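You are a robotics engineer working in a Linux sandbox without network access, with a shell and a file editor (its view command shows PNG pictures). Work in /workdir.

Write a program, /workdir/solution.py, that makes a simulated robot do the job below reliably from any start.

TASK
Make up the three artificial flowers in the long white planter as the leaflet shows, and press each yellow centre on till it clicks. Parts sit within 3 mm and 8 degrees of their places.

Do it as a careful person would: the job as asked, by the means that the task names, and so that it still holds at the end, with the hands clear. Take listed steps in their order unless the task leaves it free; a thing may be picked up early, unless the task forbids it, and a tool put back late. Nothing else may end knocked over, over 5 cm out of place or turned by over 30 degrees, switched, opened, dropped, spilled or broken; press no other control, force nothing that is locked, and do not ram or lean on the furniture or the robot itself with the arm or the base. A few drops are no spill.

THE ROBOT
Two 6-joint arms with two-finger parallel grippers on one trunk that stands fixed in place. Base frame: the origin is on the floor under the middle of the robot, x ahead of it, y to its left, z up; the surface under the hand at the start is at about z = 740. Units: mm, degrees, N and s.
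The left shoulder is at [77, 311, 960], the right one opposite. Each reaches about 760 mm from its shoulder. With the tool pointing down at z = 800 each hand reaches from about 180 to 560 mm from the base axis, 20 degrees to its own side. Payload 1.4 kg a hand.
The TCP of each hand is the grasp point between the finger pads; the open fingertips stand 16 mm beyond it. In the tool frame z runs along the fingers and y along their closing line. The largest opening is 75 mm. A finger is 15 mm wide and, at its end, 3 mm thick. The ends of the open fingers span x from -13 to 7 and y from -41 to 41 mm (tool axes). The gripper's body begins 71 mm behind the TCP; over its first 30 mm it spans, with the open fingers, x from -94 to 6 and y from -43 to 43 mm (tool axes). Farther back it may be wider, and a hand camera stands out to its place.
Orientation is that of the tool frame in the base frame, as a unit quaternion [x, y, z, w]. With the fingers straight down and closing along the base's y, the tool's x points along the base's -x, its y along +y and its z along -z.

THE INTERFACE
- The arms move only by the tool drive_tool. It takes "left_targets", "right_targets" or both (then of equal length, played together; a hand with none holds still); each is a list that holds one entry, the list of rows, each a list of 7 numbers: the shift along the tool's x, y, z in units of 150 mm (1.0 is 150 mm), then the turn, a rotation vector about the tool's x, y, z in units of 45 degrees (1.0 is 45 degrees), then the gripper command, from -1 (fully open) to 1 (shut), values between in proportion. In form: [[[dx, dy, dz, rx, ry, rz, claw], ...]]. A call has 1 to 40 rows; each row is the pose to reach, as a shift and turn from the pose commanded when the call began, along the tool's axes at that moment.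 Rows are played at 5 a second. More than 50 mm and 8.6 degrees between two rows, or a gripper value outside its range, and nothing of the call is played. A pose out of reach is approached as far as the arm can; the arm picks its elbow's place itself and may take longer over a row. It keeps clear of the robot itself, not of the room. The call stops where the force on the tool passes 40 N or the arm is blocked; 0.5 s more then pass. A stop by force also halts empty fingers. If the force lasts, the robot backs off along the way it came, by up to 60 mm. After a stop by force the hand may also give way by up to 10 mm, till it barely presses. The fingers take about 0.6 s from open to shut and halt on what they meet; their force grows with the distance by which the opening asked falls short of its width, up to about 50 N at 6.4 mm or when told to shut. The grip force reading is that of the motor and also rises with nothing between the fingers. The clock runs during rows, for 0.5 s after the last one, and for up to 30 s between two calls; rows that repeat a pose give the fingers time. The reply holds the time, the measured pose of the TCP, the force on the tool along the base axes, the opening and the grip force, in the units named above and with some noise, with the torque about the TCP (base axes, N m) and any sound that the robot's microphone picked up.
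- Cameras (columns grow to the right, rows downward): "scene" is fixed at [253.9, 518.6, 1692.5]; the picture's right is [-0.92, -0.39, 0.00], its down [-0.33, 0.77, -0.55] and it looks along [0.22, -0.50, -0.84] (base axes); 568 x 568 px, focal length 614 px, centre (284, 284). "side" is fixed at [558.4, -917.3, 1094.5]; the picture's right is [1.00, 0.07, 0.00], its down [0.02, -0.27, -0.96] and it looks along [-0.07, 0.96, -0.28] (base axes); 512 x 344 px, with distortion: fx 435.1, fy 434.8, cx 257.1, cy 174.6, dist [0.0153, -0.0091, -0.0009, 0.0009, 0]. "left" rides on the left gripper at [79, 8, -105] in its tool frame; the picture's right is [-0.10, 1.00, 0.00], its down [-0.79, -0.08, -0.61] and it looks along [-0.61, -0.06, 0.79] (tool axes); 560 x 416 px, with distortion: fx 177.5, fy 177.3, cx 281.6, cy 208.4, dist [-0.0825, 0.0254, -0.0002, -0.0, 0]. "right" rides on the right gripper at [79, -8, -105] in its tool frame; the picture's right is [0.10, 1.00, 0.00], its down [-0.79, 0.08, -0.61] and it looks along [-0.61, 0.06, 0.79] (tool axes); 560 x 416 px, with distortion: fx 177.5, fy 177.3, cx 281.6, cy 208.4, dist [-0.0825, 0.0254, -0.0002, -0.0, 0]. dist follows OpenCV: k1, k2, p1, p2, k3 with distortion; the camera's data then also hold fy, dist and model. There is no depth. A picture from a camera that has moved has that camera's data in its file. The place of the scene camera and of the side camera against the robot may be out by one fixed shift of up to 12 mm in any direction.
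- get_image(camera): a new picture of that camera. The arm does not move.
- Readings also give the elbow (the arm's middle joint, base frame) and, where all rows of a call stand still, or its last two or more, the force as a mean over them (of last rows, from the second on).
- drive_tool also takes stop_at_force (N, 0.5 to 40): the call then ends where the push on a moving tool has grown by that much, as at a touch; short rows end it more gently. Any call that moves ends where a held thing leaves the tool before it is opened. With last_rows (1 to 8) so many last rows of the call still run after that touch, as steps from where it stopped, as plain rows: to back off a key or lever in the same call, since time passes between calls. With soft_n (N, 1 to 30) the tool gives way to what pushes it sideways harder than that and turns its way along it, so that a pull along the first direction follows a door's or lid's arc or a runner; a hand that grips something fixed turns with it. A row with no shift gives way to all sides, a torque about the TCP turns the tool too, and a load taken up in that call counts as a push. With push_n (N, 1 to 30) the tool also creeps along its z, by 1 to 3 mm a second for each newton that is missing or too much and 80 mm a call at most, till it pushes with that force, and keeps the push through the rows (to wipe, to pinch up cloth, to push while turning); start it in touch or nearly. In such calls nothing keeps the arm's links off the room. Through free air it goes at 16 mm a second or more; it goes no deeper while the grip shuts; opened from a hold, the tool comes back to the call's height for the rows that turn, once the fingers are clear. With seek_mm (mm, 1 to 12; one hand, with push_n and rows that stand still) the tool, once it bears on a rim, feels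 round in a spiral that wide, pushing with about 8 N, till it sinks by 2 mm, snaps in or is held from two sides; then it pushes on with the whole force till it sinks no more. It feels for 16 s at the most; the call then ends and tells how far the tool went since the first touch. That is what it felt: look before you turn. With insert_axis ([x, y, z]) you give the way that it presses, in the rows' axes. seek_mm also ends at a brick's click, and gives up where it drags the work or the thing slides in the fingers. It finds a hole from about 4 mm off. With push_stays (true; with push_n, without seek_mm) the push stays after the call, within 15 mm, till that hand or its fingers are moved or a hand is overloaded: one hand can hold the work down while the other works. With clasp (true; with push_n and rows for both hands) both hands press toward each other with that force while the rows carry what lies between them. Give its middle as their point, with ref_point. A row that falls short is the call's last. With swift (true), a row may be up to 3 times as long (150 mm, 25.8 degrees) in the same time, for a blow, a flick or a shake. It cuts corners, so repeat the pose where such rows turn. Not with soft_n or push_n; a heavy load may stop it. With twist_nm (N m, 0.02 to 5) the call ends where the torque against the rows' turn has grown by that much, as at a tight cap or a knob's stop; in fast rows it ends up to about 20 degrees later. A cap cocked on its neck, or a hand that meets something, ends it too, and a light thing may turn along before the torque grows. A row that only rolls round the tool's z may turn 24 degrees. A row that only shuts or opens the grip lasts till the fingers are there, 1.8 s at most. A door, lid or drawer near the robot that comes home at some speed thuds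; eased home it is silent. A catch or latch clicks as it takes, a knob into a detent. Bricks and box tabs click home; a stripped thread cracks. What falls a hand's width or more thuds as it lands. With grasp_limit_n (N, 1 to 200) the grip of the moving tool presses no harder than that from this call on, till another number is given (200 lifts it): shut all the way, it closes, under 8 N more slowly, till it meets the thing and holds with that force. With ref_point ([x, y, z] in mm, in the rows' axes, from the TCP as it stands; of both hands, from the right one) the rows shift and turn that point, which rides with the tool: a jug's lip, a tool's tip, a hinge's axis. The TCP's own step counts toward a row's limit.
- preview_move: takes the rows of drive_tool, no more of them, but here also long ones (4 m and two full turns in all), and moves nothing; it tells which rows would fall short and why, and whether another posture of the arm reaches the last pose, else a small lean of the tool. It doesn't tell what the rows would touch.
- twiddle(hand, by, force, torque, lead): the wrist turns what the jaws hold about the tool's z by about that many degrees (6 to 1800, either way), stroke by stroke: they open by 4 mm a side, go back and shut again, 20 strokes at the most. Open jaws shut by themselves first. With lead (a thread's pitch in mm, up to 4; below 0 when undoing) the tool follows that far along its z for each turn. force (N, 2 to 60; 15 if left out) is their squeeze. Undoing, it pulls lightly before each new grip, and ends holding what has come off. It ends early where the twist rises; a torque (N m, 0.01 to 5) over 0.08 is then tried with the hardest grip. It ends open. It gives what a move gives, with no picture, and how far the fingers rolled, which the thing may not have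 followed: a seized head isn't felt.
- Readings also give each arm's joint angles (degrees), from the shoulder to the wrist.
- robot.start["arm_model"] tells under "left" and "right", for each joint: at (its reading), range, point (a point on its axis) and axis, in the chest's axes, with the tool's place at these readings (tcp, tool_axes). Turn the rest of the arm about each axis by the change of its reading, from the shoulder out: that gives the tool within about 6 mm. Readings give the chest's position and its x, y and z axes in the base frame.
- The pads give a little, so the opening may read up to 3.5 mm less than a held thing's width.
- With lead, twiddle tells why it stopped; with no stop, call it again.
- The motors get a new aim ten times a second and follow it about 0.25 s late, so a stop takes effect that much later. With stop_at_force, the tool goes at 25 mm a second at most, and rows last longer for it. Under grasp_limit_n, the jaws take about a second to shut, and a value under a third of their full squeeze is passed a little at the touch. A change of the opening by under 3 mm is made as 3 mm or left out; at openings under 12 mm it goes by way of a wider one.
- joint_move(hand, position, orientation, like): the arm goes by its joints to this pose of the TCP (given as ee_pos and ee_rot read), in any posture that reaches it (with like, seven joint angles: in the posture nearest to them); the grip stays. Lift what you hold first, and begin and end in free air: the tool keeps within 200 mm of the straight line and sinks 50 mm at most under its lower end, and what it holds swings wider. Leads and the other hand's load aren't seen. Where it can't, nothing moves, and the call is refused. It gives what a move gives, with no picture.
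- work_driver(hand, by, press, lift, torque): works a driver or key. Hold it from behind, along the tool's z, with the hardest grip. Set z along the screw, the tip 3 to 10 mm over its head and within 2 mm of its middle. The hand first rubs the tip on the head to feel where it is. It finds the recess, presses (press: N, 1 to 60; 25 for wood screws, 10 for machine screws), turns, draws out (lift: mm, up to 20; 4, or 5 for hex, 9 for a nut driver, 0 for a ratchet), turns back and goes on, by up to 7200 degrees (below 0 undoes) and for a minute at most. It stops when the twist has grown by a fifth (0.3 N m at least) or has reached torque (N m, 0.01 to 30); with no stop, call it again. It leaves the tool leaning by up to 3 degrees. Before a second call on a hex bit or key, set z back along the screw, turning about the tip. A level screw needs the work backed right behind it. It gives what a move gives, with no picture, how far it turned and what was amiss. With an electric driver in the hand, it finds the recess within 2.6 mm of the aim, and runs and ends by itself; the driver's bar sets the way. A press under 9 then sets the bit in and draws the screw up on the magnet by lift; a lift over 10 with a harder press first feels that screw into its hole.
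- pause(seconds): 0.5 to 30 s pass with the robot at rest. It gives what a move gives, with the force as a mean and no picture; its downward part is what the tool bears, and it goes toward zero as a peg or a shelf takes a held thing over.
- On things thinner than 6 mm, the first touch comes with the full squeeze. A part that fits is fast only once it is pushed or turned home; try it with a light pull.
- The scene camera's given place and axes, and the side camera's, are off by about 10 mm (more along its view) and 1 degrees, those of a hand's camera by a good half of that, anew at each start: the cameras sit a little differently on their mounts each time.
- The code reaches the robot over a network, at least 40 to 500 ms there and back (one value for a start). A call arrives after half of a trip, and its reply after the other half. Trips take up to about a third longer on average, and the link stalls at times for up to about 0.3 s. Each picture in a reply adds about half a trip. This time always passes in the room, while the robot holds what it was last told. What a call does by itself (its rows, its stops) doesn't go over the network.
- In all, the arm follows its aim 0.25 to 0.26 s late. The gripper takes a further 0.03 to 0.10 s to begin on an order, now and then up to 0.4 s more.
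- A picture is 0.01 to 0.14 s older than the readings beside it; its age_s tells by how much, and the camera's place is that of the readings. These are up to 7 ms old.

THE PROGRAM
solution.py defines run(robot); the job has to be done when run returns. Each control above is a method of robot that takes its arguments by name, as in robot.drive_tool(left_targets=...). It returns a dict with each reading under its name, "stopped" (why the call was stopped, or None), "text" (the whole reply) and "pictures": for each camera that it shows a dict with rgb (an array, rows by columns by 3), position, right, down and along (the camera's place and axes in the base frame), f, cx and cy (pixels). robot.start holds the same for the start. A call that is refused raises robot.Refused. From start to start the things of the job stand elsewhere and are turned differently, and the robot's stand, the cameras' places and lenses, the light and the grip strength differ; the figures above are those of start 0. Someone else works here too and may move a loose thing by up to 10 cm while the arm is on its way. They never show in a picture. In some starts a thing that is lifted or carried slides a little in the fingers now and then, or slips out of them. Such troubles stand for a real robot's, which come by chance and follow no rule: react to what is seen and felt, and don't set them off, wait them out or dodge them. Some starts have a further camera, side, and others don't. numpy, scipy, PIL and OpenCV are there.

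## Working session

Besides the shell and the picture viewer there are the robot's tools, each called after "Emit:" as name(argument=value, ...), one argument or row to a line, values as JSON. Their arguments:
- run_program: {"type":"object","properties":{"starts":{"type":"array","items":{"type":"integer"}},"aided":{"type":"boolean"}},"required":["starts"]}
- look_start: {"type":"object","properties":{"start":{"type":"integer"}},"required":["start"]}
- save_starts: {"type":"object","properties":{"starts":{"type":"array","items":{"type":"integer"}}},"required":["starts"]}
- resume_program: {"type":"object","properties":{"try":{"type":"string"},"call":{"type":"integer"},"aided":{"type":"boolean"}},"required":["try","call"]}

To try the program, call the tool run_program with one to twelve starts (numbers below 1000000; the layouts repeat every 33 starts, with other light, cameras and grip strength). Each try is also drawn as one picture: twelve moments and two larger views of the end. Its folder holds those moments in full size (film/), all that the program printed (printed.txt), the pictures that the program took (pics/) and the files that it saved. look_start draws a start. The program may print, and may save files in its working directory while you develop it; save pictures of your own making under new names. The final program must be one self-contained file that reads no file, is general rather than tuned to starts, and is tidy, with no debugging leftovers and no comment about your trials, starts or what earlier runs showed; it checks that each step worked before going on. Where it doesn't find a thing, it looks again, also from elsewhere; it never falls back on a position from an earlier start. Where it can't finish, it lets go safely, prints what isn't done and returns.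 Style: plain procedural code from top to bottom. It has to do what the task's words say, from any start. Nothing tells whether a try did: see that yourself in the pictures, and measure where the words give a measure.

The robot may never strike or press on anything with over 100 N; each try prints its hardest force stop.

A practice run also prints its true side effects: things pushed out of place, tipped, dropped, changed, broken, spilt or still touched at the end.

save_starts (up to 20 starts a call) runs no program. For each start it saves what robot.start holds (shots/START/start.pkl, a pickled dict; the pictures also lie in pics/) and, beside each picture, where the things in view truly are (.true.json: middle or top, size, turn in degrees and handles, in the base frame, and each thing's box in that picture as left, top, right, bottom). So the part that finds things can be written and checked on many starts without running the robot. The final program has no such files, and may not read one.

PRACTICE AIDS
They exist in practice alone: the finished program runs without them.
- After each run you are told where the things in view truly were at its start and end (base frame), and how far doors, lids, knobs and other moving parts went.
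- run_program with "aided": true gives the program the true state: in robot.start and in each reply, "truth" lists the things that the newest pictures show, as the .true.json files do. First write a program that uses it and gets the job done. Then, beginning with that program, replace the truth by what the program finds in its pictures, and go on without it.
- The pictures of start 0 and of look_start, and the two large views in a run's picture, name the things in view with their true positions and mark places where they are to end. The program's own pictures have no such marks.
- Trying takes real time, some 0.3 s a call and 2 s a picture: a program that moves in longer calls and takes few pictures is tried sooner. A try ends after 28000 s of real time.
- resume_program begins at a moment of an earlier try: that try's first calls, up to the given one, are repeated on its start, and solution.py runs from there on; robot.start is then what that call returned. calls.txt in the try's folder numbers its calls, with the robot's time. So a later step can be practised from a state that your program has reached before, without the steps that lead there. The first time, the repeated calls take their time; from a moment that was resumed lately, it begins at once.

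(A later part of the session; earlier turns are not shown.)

View /workdir/tmp/v.png

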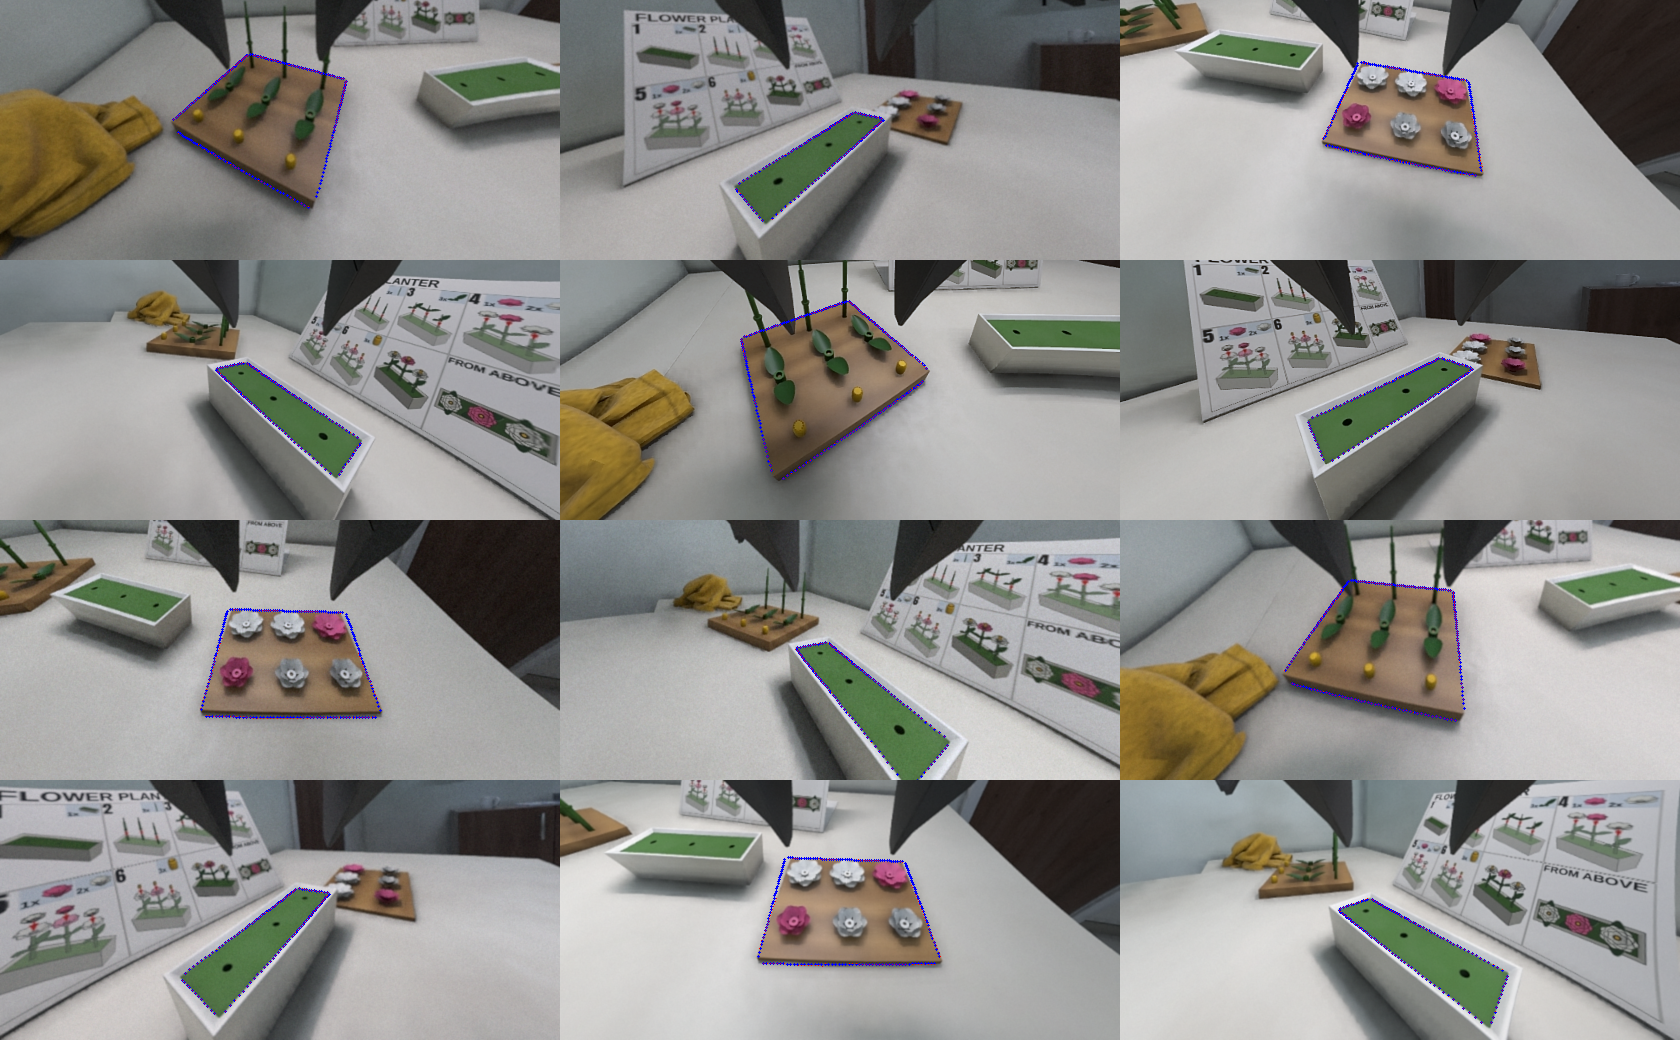

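```bash
cd /workdir; ls; ls src tmp runs; cat src/a_geom.py; cat src/c0_const.py; cat src/b_see.py
```

```text
lib0.py
pics
runs
shots
solution.py
src
start0
tmp
runs:
003_start0
004_start0
005_start0
006_start0
007_start0
007_start1
008_start0
008_start14
008_start2
008_start31
008_start8

src:
a_geom.py
b_see.py
c0_const.py

tmp:
an1.py
an2.py
an3.py
an4.py
cam.py
kin.py
leaf.png
obs.pkl
sheet.py
sheet0.png
sheet12.png
sheet24.png
t1.py
t2.py
truth.py
v.png
view.py
import cv2
import numpy as np
from scipy.ndimage import gaussian_filter1d, map_coordinates
from scipy.spatial.transform import Rotation

UP = np.array([0.0, 0.0, 1.0])
DRIVEN = [0, 1, 3, 4, 5, 6]          # the six real joints among the seven readings


# ---------------------------------------------------------------- geometry

def unit(v):
    return v / np.linalg.norm(v, axis=-1, keepdims=True)


def turn(vector):
    """Rotation matrix of a rotation vector in degrees."""
    return cv2.Rodrigues(np.radians(np.asarray(vector, float)))[0]


def turn_of(matrix):
    return np.degrees(Rotation.from_matrix(matrix).as_rotvec())


def along(yaw):
    return np.array([np.cos(np.radians(yaw)), np.sin(np.radians(yaw)), 0.0])


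def bearing(v):
    return np.degrees(np.arctan2(v[1], v[0]))


def wrap(angle, period=360.0):
    return (angle + period / 2) % period - period / 2


def attitude(heading, pitch):
    """Tool axes with level jaws, the fingers raised by pitch from straight down."""
    return turn([0, 0, heading]) @ turn([0, -pitch, 0]) @ np.diag([-1.0, 1.0, -1.0])


def placed(pose, points):
    """Points of a thing that stands at pose (x, y, yaw), in the base frame."""
    return np.asarray(points, float) @ turn([0, 0, pose[2]]).T + [pose[0], pose[1], 0.0]


def forward(arm, q):
    """Tool position, tool axes, and the Jacobians (per degree) of position and turn."""
    model = arm["model"]
    rot, shift, points, axes = np.eye(3), arm["chest"].copy(), [], []
    for angle, i in zip(q, DRIVEN):
        axis, point = unit(np.array(model["axis"][i])), np.array(model["point"][i])
        points.append(rot @ point + shift)
        axes.append(rot @ axis)
        step = turn(axis * (angle - model["at"][i]))
        shift = shift + rot @ (point - step @ point)
        rot = rot @ step
    tcp = rot @ model["tcp"] + shift
    axes = np.array(axes)
    return tcp, rot @ arm["tool_axes"], np.radians(np.cross(axes, tcp - np.array(points))).T, axes.T


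def inverse(arm, tcp, axes, q):
    """Joint angles near q for a tool pose, and by how much they miss it."""
    q = np.array(q, float)
    for _ in range(60):
        at, rot, jp, jr = forward(arm, q)
        miss = np.r_[tcp - at, 3.0 * turn_of(axes @ rot.T)]
        if np.linalg.norm(miss) < 0.003:
            break
        jac = np.vstack([jp, 3.0 * jr])
        step = np.linalg.solve(jac.T @ jac + 0.005 * np.eye(6), jac.T @ miss)
        q = np.clip(q + step * min(1.0, 12.0 / np.abs(step).max()), *arm["limits"].T)
    return q, np.linalg.norm(miss)


# ---------------------------------------------------------------- pictures

def make_view(picture):
    rgb = picture["rgb"].astype(np.float32)
    fy = picture.get("fy", picture["f"])
    return {"rgb": rgb, "soft": cv2.GaussianBlur(rgb, (0, 0), 0.8),
            "f": np.array([picture["f"], fy]), "c": np.array([picture["cx"], picture["cy"]]),
            "dist": np.array(picture.get("dist", np.zeros(5)), float),
            "at": np.array(picture["position"], float),
            "axes": np.array([picture["right"], picture["down"], picture["along"]], float).T}


def project(view, points):
    """Pixels of base-frame points; points behind or far beside the camera land outside."""
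    local = (np.asarray(points, float) - view["at"]) @ view["axes"]
    depth = np.maximum(local[..., 2], 1.0)
    x, y = local[..., 0] / depth, local[..., 1] / depth
    k1, k2, p1, p2, k3 = view["dist"]
    r2 = np.minimum(x * x + y * y, 9.0)
    gain = 1 + r2 * (k1 + r2 * (k2 + r2 * k3))
    u = x * gain + 2 * p1 * x * y + p2 * (r2 + 2 * x * x)
    v = y * gain + 2 * p2 * x * y + p1 * (r2 + 2 * y * y)
    pixels = np.stack([u, v], -1) * view["f"] + view["c"]
    return np.where(local[..., 2:] > 1.0, pixels, -1e4)


def rays(view, pixels):
    """Unit directions, in the base frame, through pixels."""
    (fx, fy), (cx, cy) = view["f"], view["c"]
    matrix = np.array([[fx, 0, cx], [0, fy, cy], [0, 0, 1.0]])
    flat = cv2.undistortPointsIter(np.asarray(pixels, float).reshape(-1, 1, 2), matrix, view["dist"],
                                   None, None, (cv2.TERM_CRITERIA_COUNT, 25, 0))[:, 0]
    out = unit(np.c_[flat, np.ones(len(flat))] @ view["axes"].T)
    return out.reshape(np.shape(pixels)[:-1] + (3,))


def on_level(view, pixels, z):
    way = rays(view, pixels)
    return view["at"] + way * ((z - view["at"][2]) / way[..., 2:])


def in_picture(view, pixels, margin=3):
    height, width = view["rgb"].shape[:2]
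    return ((pixels >= margin) & (pixels <= [width - 1 - margin, height - 1 - margin])).all(-1)


def sample(image, pixels):
    where = [pixels[..., 1], pixels[..., 0]]
    if image.ndim == 2:
        return map_coordinates(image, where, order=1, mode="nearest")
    return np.stack([map_coordinates(image[..., k], where, order=1, mode="nearest")
                     for k in range(image.shape[2])], -1)


def ramp(x, low, high):
    return np.clip((x - low) / (high - low), 0.0, 1.0)
TABLE_Z, RIM_Z = 740.0, 801.0
THINGS = {
    "planter": {"half": [101.5, 31.0], "rim": [102.5, 32.5], "top": 796.5, "colour": "green", "yaw": -90, "side": (-350, 300)},
    "stem board": {"half": [100.0, 105.0], "top": 762.0, "colour": "wood", "yaw": 0, "side": (0, 650)},
    "ring board": {"half": [80.0, 110.0], "top": 748.0, "colour": "wood", "yaw": 0, "side": (-650, -30)},
}


def balance(view, white):
    """Takes the camera's colour cast out and adds how green, wooden and so on each pixel is."""
    for key in ("rgb", "soft"):
        view[key] = view[key] * (white.mean() / white).astype(np.float32)
    r, g, b = np.moveaxis(view["soft"], -1, 0)
    warm = (r - b) / (r + 8)
    view["green"] = ramp((g - np.maximum(r, b)) / (g + 8), 0.05, 0.16)
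    view["yellow"] = ramp((g - b) / (g + 8), 0.52, 0.68) * ramp((r - g) / (r + 8), -0.05, 0.03)
    view["pink"] = ramp((r - g) / (r + 8), 0.3, 0.42) * ramp((b - g) / (r + 8), 0.0, 0.08)
    view["wood"] = (ramp(warm, 0.16, 0.3) * ramp((r - g) / (r + 8), 0.04, 0.12) * ramp(r, 35, 55)
                    * ramp((g - b) / (g + 8), 0.04, 0.14) * (1 - view["yellow"]))


def outline(kind, pose, eye):
    """Points round a thing's coloured face as seen from eye, with their outward directions."""
    thing = THINGS[kind]
    eye = turn([0, 0, -pose[2]]) @ (eye - [pose[0], pose[1], 0.0])
    sides = [(0, 1), (1, 1), (0, -1), (1, -1)]
    reach, level = [], []
    for axis, sign in sides:
        half, z = thing["half"][axis], thing["top"]
        if kind == "planter":
            rim = thing["rim"][axis]
            half = min(half, rim + (rim - sign * eye[axis]) * (RIM_Z - z) / max(eye[2] - RIM_Z, 5.0))
        elif sign * eye[axis] > half:
            z = TABLE_Z
        reach.append(half)
        level.append(z)
    points, outward = [], []
    for k, (axis, sign) in enumerate(sides):
        low, high = -reach[3 - axis] + 5, reach[1 - axis] - 5
        side = np.zeros((max(int((high - low) / 4), 2), 3))
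        side[:, axis], side[:, 2] = sign * reach[k], level[k]
        side[:, 1 - axis] = np.linspace(low, high, len(side))
        points.append(side)
        outward.append(np.tile(sign * np.eye(3)[axis], (len(side), 1)))
    return np.vstack(points), np.vstack(outward)


def peak(values):
    """Index, with its fraction, and height of the highest value in each row."""
    k = np.clip(values.argmax(1), 1, values.shape[1] - 2)
    a, b, c = (values[np.arange(len(k)), k + d] for d in (-1, 0, 1))
    return k + np.clip(0.5 * (a - c) / np.minimum(a - 2 * b + c, -1e-6), -1, 1), b


def find_outline(view, kind, pose, reach):
    """Where the outline's points really are in the picture: (points, pixels, normals)."""
    points, outward = outline(kind, pose, view["at"])
    pixels = project(view, placed(pose, points))
    tangent = unit(project(view, placed(pose, points + np.cross(UP, outward))) - pixels + 1e-9)
    normal = np.c_[tangent[:, 1], -tangent[:, 0]]
    normal *= np.sign(((project(view, placed(pose, points + outward)) - pixels) * normal).sum(1))[:, None]
    steps = np.arange(-reach - 2, reach + 2.01, 0.5)
    line = pixels[:, None] + steps[:, None] * normal[:, None]
    colour = sample(view[THINGS[kind]["colour"]], line)
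    blue = sample(view["soft"][..., 2], line)
    inside, outside = slice(0, -8), slice(8, None)
    fits = colour[:, inside] * (1 - colour[:, outside]) * ramp(blue[:, outside] / (blue[:, inside] + 5), 1.1, 1.4)
    rise = blue[:, 5:-3] - blue[:, 3:-5]
    index, strength = peak(rise * (gaussian_filter1d(fits, 1.5, axis=1) if reach > 3 else fits.max(1)[:, None]))
    found = pixels + (index * 0.5 - reach)[:, None] * normal
    good = (strength > 4) & (fits.max(1) > 0.4) & in_picture(view, found, 5) & (index > 0.5) & (index < 4 * reach - 0.5)
    return points[good], found[good], normal[good], int(in_picture(view, pixels, 5).sum())


def search(view, kind):
    """Best match (x, y, yaw) of a thing's coloured face anywhere on the table, and its score."""
    thing, cell = THINGS[kind], 4.0
    xs, ys = np.arange(250, 860, cell), np.arange(*thing["side"], cell)
    grid = np.stack([*np.meshgrid(xs, ys, indexing="ij"), np.full((len(xs), len(ys)), thing["top"])], -1)
    pixels = project(view, grid)
    seen = in_picture(view, pixels)
    value = (sample(view[thing["colour"]], pixels) * seen).astype(np.float32)
    offsets = np.stack(np.meshgrid(*[np.arange(-44, 45) * cell] * 2, indexing="ij"), -1)
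    best = (-1.0, None)
    for yaw in np.arange(-45, 46, 5.0) + thing["yaw"]:
        beyond = (np.abs(offsets @ turn([0, 0, yaw])[:2, :2]) - thing["half"]).max(-1)
        face, band = beyond < 0, (beyond > 4) & (beyond < 28)
        score = cv2.filter2D(value, -1, (face / face.sum() - band / band.sum()).astype(np.float32),
                             borderType=cv2.BORDER_CONSTANT)
        i, j = np.unravel_index(score.argmax(), score.shape)
        if score[i, j] > best[0]:
            best = (score[i, j], np.array([xs[i], ys[j], yaw]))
    return best[1], best[0]
```

```bash
cd /workdir; cat lib0.py; cat tmp/t1.py; cat tmp/t2.py; cat tmp/view.py; cat tmp/cam.py
```

```text
import numpy as np, cv2, pickle, time
from scipy.spatial.transform import Rotation as Rot
DOWN=np.diag([-1.,1,-1])
def orient(yaw=0,pitch=0):
    # pitch>0: fingers point forward (+x)
    return Rot.from_euler('z',yaw,degrees=True).as_matrix()@Rot.from_euler('y',-pitch,degrees=True).as_matrix()@DOWN
S={}
def init(robot):
    S['r']=robot; S['last']=robot.start; S['log']=[]
    for h in('left','right'):
        S[h]=dict(p=np.array(robot.start[h+'_ee_pos'],float),R=Rot.from_quat(robot.start[h+'_ee_rot']).as_matrix(),g=-1.)
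def pose(h):
    r=S['last']; return np.array(r[h+'_ee_pos'],float),Rot.from_quat(r[h+'_ee_rot']).as_matrix()
def move(h,p=None,R=None,g=None,step=30,astep=7,hold=1,**kw):
    a=S[h]
    p=a['p'] if p is None else np.array(p,float); R=a['R'] if R is None else R; g=a['g'] if g is None else g
    d=a['R'].T@(p-a['p']); rv=np.degrees(Rot.from_matrix(a['R'].T@R).as_rotvec())
    n=int(max(1,np.ceil(np.linalg.norm(d)/step),np.ceil(np.linalg.norm(rv)/astep)))
    rows=[[*(d*min(i,n)/n/150),*(rv*min(i,n)/n/45),g] for i in range(1,n+1+hold)]
    r=S['r'].drive_tool(**{h+'_targets':[[[float(x) for x in w] for w in rows]]},**kw)
    a.update(p=p,R=R,g=g); S['last']=r
    q,Q=pose(h)
    if S.get('v',1): print(h,'cmd',p.round(1),'err',(q-p).round(1),np.degrees(Rot.from_matrix(Q@R.T).as_rotvec()).round(1),'F',r[h+'_ft_force'],'w',r[h+'_width'],r['stopped'],list(r['pictures']),'t',r['t'])
    return r
def snap(cam,name):
    r=S['r'].get_image(camera=cam)
    d={k:v for k,v in r.items()}
    d['state']={k:v for k,v in S['last'].items() if k!='pictures'}
    pickle.dump(d,open(name+'.pkl','wb'))
    return r
def camat(h,c,R,**kw):
    off=np.array([79,8 if h=='left' else -8,-105.])
    return move(h,np.array(c,float)-R@off,R,**kw)
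IDX=[0,1,3,4,5,6]
def fk(h,q,pts=False):
    m=S['r'].start['arm_model'][h] if 'AM' not in S else S['AM'][h]; R=np.eye(3); t=np.zeros(3); P=[];A=[]
    for k,i in enumerate(IDX):
        a=np.array(m['axis'][i]); a=a/np.linalg.norm(a); c=np.array(m['point'][i])
        P.append(R@c+t+[0,0,960]); A.append(R@a)
        Q=Rot.from_rotvec(a*np.radians(q[k]-m['at'][i])).as_matrix()
        t=R@(c-Q@c)+t; R=R@Q
    p=R@np.array(m['tcp'])+t+[0,0,960]; T=Rot.from_matrix(R@np.array(m['tool_axes']).T).as_matrix()
    return (p,T,np.array(P),np.array(A)) if pts else (p,T)
def ik(h,p,R,q0=None):
    q=np.array([0,40,80,30,90,0.]) if q0 is None else np.array(q0,float)
    for it in range(60):
        a,T,P,A=fk(h,q,True)
        e=np.r_[p-a,200*Rot.from_matrix(R@T.T).as_rotvec()]
        if np.linalg.norm(e)<0.002: break
        J=np.vstack([np.cross(A,a-P).T,200*A.T])
        dq=np.degrees(np.linalg.solve(J.T@J+np.eye(6)*25,J.T@e))
        q=q+dq*min(1,15/np.abs(dq).max())
    return q
def joints(h): return np.array(S['last'][h+'_joint angles'])[IDX]
def qm(h): return ik(h,*pose(h),joints(h))
def jrows(h,Q,**kw):
    a=S[h]; out=[]
    for q in Q:
        p,R=fk(h,q)
        out.append([float(x) for x in [*(a['R'].T@(p-a['p'])/150),*(np.degrees(Rot.from_matrix(a['R'].T@R).as_rotvec())/45),a['g']]])
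    S['last']=S['r'].drive_tool(**{h+'_targets':[out]},**kw); a.update(p=p,R=R)
import sys,pickle; sys.path.insert(0,'../src')
from a_geom import *
from view import grid
np.set_printoptions(linewidth=200,suppress=True,precision=2)
def fingertips(view):
    soft=view['soft']; grey=soft.mean(2); 
    chroma=(soft.max(2)-soft.min(2))
    h,w=grey.shape; cx,cy=np.round(view['c']).astype(int)
    body=np.median(grey[h-50:h-5,cx-15:cx+15]); bright=np.percentile(grey[cy-90:cy,cx-90:cx+90],80)
    dark=(grey<body+0.3*(bright-body))&(soft[...,1]-soft[...,2]<0.22*grey+2)&(soft[...,0]-soft[...,2]<0.3*grey+3)
    dark[:cy-60]=0; dark[:,:cx-110]=0; dark[:,cx+110:]=0
    dark=cv2.morphologyEx(dark.astype('u1'),cv2.MORPH_OPEN,np.ones((3,3),'u1'))
    n,lab=cv2.connectedComponents(dark); m=lab==np.bincount(lab[h-50:h-5,cx-15:cx+15].ravel(),minlength=2)[1:].argmax()+1
    ys,xs=np.nonzero(m); tips=[]
    for side in(xs<cx,xs>=cx):
        y=ys[side].min(); x=xs[side][ys[side]<=y+1].mean()
        # width of the wedge row by row
        rows=np.arange(y+2,y+12); L=[];R=[]
        for r in rows:
            run=np.nonzero(m[r,int(x)-14:int(x)+15])[0]+int(x)-14
            e=[]
            for c,s in((run.min(),-1),(run.max(),1)):
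                t=np.arange(-1,4.01,.25); p=sample(grey,np.c_[c+s*t,np.full(len(t),r)]); half=(min(p[0],grey[y+14,int(x)-5:int(x)+6].min())+p[-1])/2
                k=max(np.argmax(p>half),1); e.append(c+s*np.interp(half,p[k-1:k+1],t[k-1:k+1]))
            L.append(e[0]);R.append(e[1])
        mid=np.polyfit(rows,(np.array(L)+R)/2,1)
        t=np.arange(y+4,y-7,-.25); p=sample(grey,np.c_[np.polyval(mid,t),t]); half=(p[0]+np.median(p[-8:]))/2
        k=max(np.argmax(p>half),1); yt=np.interp(half,p[k-1:k+1],t[k-1:k+1])
        tips.append([np.polyval(mid,yt),yt])
    return np.array(tips)
if __name__=='__main__':
    ims=[];O=[]
    for s in range(40):
        d=pickle.load(open(f'../shots/{s}/start.pkl','rb'))
        for h in('left','right'):
            v=make_view(d['pictures'][h]); R=Rot=Rotation.from_quat(d[h+'_ee_rot']).as_matrix()
            try: t=fingertips(v)
            except Exception: print("fail",s,h); continue
            r=rays(v,t)@R; c=R.T@(v['at']-d[h+'_ee_pos'])
            # rays scaled to unit depth in the xz plane
            k=77.0/(r[1,1]/np.hypot(r[1,0],r[1,2])-r[0,1]/np.hypot(r[0,0],r[0,2]))
            P=np.array([c+k*x/np.hypot(x[0],x[2]) for x in r]); O.append(np.r_[P.mean(0),np.degrees(np.linalg.norm((P[1]-P[0])[[0,2]])/77)])
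            for q in t:
                im=cv2.getRectSubPix(d['pictures'][h]['rgb'],(15,15),tuple(q)); im=cv2.resize(im[:,:,::-1],None,fx=4,fy=4); im[29:31,29:31]=(0,0,255); ims.append(im)
    O=np.array(O); print(O.mean(0),O.std(0),O.min(0),O.max(0)); print(np.median(O,0),np.percentile(O,[16,84],axis=0)); grid(ims,20)
    for s in(0,2,8,14,31):
        D=pickle.load(open(f'../runs/008_start{s}/D.pkl','rb'))['D']
        for h in('left','right'):
            out=[]
            for n in('survey0','g0.0','g0.6'):
                d=D[h[0]+n]; v=make_view(d['pic']); R=Rotation.from_quat(d['st'][h+'_ee_rot']).as_matrix()
                try: r=rays(v,fingertips(v))@R; out.append((d['st'][h+'_width'],(r[1,1]/np.hypot(r[1,0],r[1,2])-r[0,1]/np.hypot(r[0,0],r[0,2]))))
                except Exception as e: pass
            out=np.array(out); k=np.polyfit(out[:2,1],out[:2,0],1); print(s,h,out[:,0],k)
import sys,pickle
for f in('a_geom','c0_const','b_see'): exec(open(f'../src/{f}.py').read())
from view import grid
from scipy.optimize import least_squares
np.set_printoptions(linewidth=200,suppress=True,precision=2)
def mv(v,x):
    w=dict(v); w['at']=v['at']+x[:3]; w['axes']=turn(x[3:])@v['axes']; return w
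def fit(v,kind,pose):
    x=np.zeros(6)
    for reach in(16,12,8,5,3,2):
        P,U,N,tot=find_outline(mv(v,x),kind,pose,reach)
        if len(P)<10: return None
        W=placed(pose,P)
        x=least_squares(lambda x:np.r_[((project(mv(v,x),W)-U)*N).sum(1),x/[30,30,15,6,6,6]],x,loss='cauchy',f_scale=reach/4).x
    r=((project(mv(v,x),W)-U)*N).sum(1)
    return x,P,U,N,r,tot
if __name__=='__main__':
  ims=[];OBS=[]
  for s in(0,2,8,14,31):
    F=pickle.load(open(f'../runs/008_start{s}/D.pkl','rb')); D=F['D']
    for h in 'lr':
        white=np.median(D[h+'survey0']['pic']['rgb'][20:100,200:360].reshape(-1,3),0)
        for n in 'survey0 survey1 b0 b1 b2 b3 p0 p1 p2 p3 p4'.split():
            v=make_view(D[h+n]['pic']); balance(v,white)
            for kind in (['planter'] if n[0]!='b' else [])+([{'l':'stem board','r':'ring board'}[h]] if n[0]!='p' else []):
                pose,sc=search(v,kind); o=fit(v,kind,pose)
                if o is None: print(s,h,n,kind,'none',sc); continue
                x,P,U,N,r,tot=o
                inl=(abs(r)<1).sum()
                if inl<0.6*tot or sc<0.4: print(s,h,n,kind,pose,'%.2f'%sc,x,inl,len(P),tot,'%.2f'%np.median(abs(r)))
                else: OBS.append((s,h,n,kind,pose,x,v))
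                if n in('b0','p1') and s in(0,2,8):
                    im=np.clip(v['rgb'][:,:,::-1],0,255).astype('u1').copy()
                    for u in project(mv(v,x),placed(pose,outline(kind,pose,mv(v,x)['at'])[0])): cv2.circle(im,tuple(np.round(u).astype(int).tolist()),1,(255,0,0),-1)
                    for u in U: cv2.circle(im,tuple(np.round(u).astype(int).tolist()),0,(0,0,255),-1)
                    ims.append(im[:260][::-1,::-1])
  grid(ims,3); print(len(OBS)); pickle.dump([o[:6] for o in OBS],open('obs.pkl','wb'))
import pickle,cv2,numpy as np,sys
def load(run,n):
    d=pickle.load(open(f'/workdir/runs/{run}/{n}.pkl','rb'))
    return list(d['pictures'].values())[0]
def grid(ims,w,out='/workdir/tmp/v.png'):
    H=max(i.shape[0] for i in ims);W=max(i.shape[1] for i in ims)
    ims=[cv2.copyMakeBorder(i,0,H-i.shape[0],0,W-i.shape[1],cv2.BORDER_CONSTANT) for i in ims]
    while len(ims)%w: ims.append(np.zeros_like(ims[0]))
    cv2.imwrite(out,np.vstack([np.hstack(ims[i:i+w]) for i in range(0,len(ims),w)]))
if __name__=='__main__':
    grid([load(sys.argv[1],n)['rgb'][::-1,::-1,::-1] for n in sys.argv[3:]],int(sys.argv[2]))
def virt(p,uv,f,size,up=None):
    """virtual undistorted view looking through pixel uv; world-up upright"""
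    from cam import ray
    o,d=ray(p,uv); up=np.array([0,0,1.]) if up is None else np.array(up,float)
    r=np.cross(d,up); r/=np.linalg.norm(r); dn=np.cross(d,r)
    W,H=size; x,y=np.meshgrid((np.arange(W)-W/2)/f,(np.arange(H)-H/2)/f)
    D=d+x[...,None]*r+y[...,None]*dn
    return sample(p,D)
def sample(p,D):
    C=D@np.array([p['right'],p['down'],p['along']]).T
    x=C[...,0]/C[...,2];y=C[...,1]/C[...,2]; k=p.get('dist',[0]*5); r2=x*x+y*y; s=1+k[0]*r2+k[1]*r2*r2
    return cv2.remap(np.ascontiguousarray(p['rgb'][:,:,::-1]),(x*s*p['f']+p['cx']).astype('f4'),(y*s*p.get('fy',p['f'])+p['cy']).astype('f4'),cv2.INTER_CUBIC)
def plane(p,c,ex,ey,res,size):
    W,H=size; x,y=np.meshgrid((np.arange(W)-W/2)*res,(np.arange(H)-H/2)*res)
    return sample(p,np.array(c)+x[...,None]*np.array(ex)+y[...,None]*np.array(ey)-p['position'])
import numpy as np, cv2, pickle, json
def ray(p,uv):
    K=np.array([[p['f'],0,p['cx']],[0,p.get('fy',p['f']),p['cy']],[0,0,1.]])
    n=cv2.undistortPoints(np.array([[uv]],float),K,np.array(p.get('dist',[0]*5),float))[0,0]
    d=n[0]*np.array(p['right'])+n[1]*np.array(p['down'])+np.array(p['along'])
    return np.array(p['position']),d/np.linalg.norm(d)
def onz(p,uv,z):
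    o,d=ray(p,uv); return o+d*(z-o[2])/d[2]
def tri(rs):
    A=sum(np.eye(3)-np.outer(d,d) for o,d in rs); b=sum((np.eye(3)-np.outer(d,d))@o for o,d in rs)
    return np.linalg.solve(A,b)
def proj(p,X):
    C=(np.atleast_2d(X)-p['position'])@np.array([p['right'],p['down'],p['along']]).T
    x=C[:,0]/C[:,2];y=C[:,1]/C[:,2]; k=p.get('dist',[0]*5); r2=x*x+y*y; s=1+k[0]*r2+k[1]*r2*r2
    return np.c_[x*s*p['f']+p['cx'],y*s*p.get('fy',p['f'])+p['cy']]
from scipy.optimize import least_squares
from scipy.spatial.transform import Rotation as Rot
def moved(p,x):
    q=dict(p); Q=Rot.from_rotvec(x[3:6]).as_matrix(); q['position']=p['position']+x[:3]
    for k in('right','down','along'): q[k]=Q@p[k]
    return q
def pnp(p,X,U):
    s=least_squares(lambda x:(proj(moved(p,x),X)-U).ravel(),np.zeros(6),x_scale=[1,1,1,.01,.01,.01])
    return moved(p,s.x),s
def rz(a): return Rot.from_euler('z',a,degrees=True).as_matrix()
```

View /workdir/start0/pics/000_scene.png

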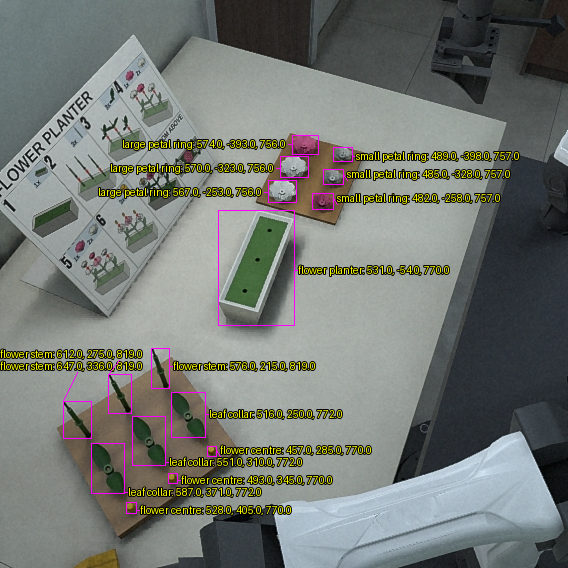

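```bash
cd /workdir/tmp; python view.py 004_start0 3 b0 b1 b2 b3 b4 b5; cp v.png v1.png; python view.py 004_start0 3 a0 a1 a2 a3 a4 a5 a6 a7; cp v.png v2.png; cat ../shots/0/pics/*scene.true.json 2>/dev/null | head -c 3000; ls ../shots/0 ../shots/0/pics
```

```text
{"time_s": 0.0, "things": [{"name": "flower planter", "centre": [531.0, -54.0, 770.0], "size": [214.0, 74.0, 61.0], "yaw": -84.0, "tilt": 0, "foot_top_z": [740.0, 801.0], "box": [218, 210, 294, 325]}, {"name": "flower stem", "centre": [647.0, 336.0, 819.0], "size": [12.0, 12.0, 151.0], "yaw": 60.0, "tilt": 0, "foot_top_z": [744.0, 895.0], "box": [63, 401, 91, 438]}, {"name": "leaf collar", "centre": [587.0, 371.0, 772.0], "size": [90.0, 24.0, 20.0], "yaw": -30.0, "tilt": 0, "foot_top_z": [762.0, 782.0], "box": [91, 443, 124, 493]}, {"name": "large petal ring", "centre": [570.0, -323.0, 756.0], "size": [56.0, 58.0, 17.0], "yaw": 93.0, "tilt": 0, "foot_top_z": [748.0, 765.0], "box": [280, 156, 308, 177]}, {"name": "small petal ring", "centre": [489.0, -398.0, 757.0], "size": [42.0, 39.0, 19.0], "yaw": 93.0, "tilt": 0, "foot_top_z": [748.0, 767.0], "box": [333, 147, 352, 161]}, {"name": "flower stem", "centre": [612.0, 275.0, 819.0], "size": [12.0, 12.0, 151.0], "yaw": 60.0, "tilt": 0, "foot_top_z": [744.0, 895.0], "box": [108, 374, 131, 413]}, {"name": "leaf collar", "centre": [551.0, 310.0, 772.0], "size": [90.0, 24.0, 20.0], "yaw": -30.0, "tilt": 0, "foot_top_z": [762.0, 782.0], "box": [132, 416, 165, 465]}, {"name": "large petal ring", "centre": [574.0, -393.0, 756.0], "size": [56.0, 58.0, 17.0], "yaw": 93.0, "tilt": 0, "foot_top_z": [748.0, 765.0], "box": [292, 135, 318, 154]}, {"name": "small petal ring", "centre": [482.0, -258.0, 757.0], "size": [42.0, 39.0, 19.0], "yaw": 93.0, "tilt": 0, "foot_top_z": [748.0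, 767.0], "box": [312, 193, 333, 209]}, {"name": "flower stem", "centre": [576.0, 215.0, 819.0], "size": [12.0, 12.0, 151.0], "yaw": 60.0, "tilt": 0, "foot_top_z": [744.0, 895.0], "box": [151, 348, 169, 388]}, {"name": "leaf collar", "centre": [516.0, 250.0, 772.0], "size": [90.0, 24.0, 20.0], "yaw": -30.0, "tilt": 0, "foot_top_z": [762.0, 782.0], "box": [171, 392, 205, 437]}, {"name": "large petal ring", "centre": [567.0, -253.0, 756.0], "size": [56.0, 58.0, 17.0], "yaw": 93.0, "tilt": 0, "foot_top_z": [748.0, 765.0], "box": [268, 180, 296, 202]}, {"name": "small petal ring", "centre": [485.0, -328.0, 757.0], "size": [42.0, 39.0, 19.0], "yaw": 93.0, "tilt": 0, "foot_top_z": [748.0, 767.0], "box": [323, 169, 343, 184]}, {"name": "flower centre", "centre": [528.0, 405.0, 770.0], "size": [12.0, 12.0, 17.0], "yaw": 60.0, "tilt": 0, "foot_top_z": [762.0, 779.0], "box": [126, 502, 136, 513]}, {"name": "flower centre", "centre": [493.0, 345.0, 770.0], "size": [12.0, 12.0, 17.0], "yaw": 60.0, "tilt": 0, "foot_top_z": [762.0, 779.0], "box": [168, 473, 177, 483]}, {"name": "flower centre", "centre": [457.0, 285.0, 770.0], "size": [12.0, 12.0, 17.0], "yaw": 60.0, "tilt": 0, "foot_top_z": [762.0, 779.0], "box": [207, 446, 216, 456]}]}../shots/0:
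pics
start.pkl

../shots/0/pics:
000_left.json
000_left.png
000_left.true.json
000_right.json
000_right.png
000_right.true.json
000_scene.json
000_scene.png
000_scene.true.json
000_side.json
000_side.png
000_side.true.json
```

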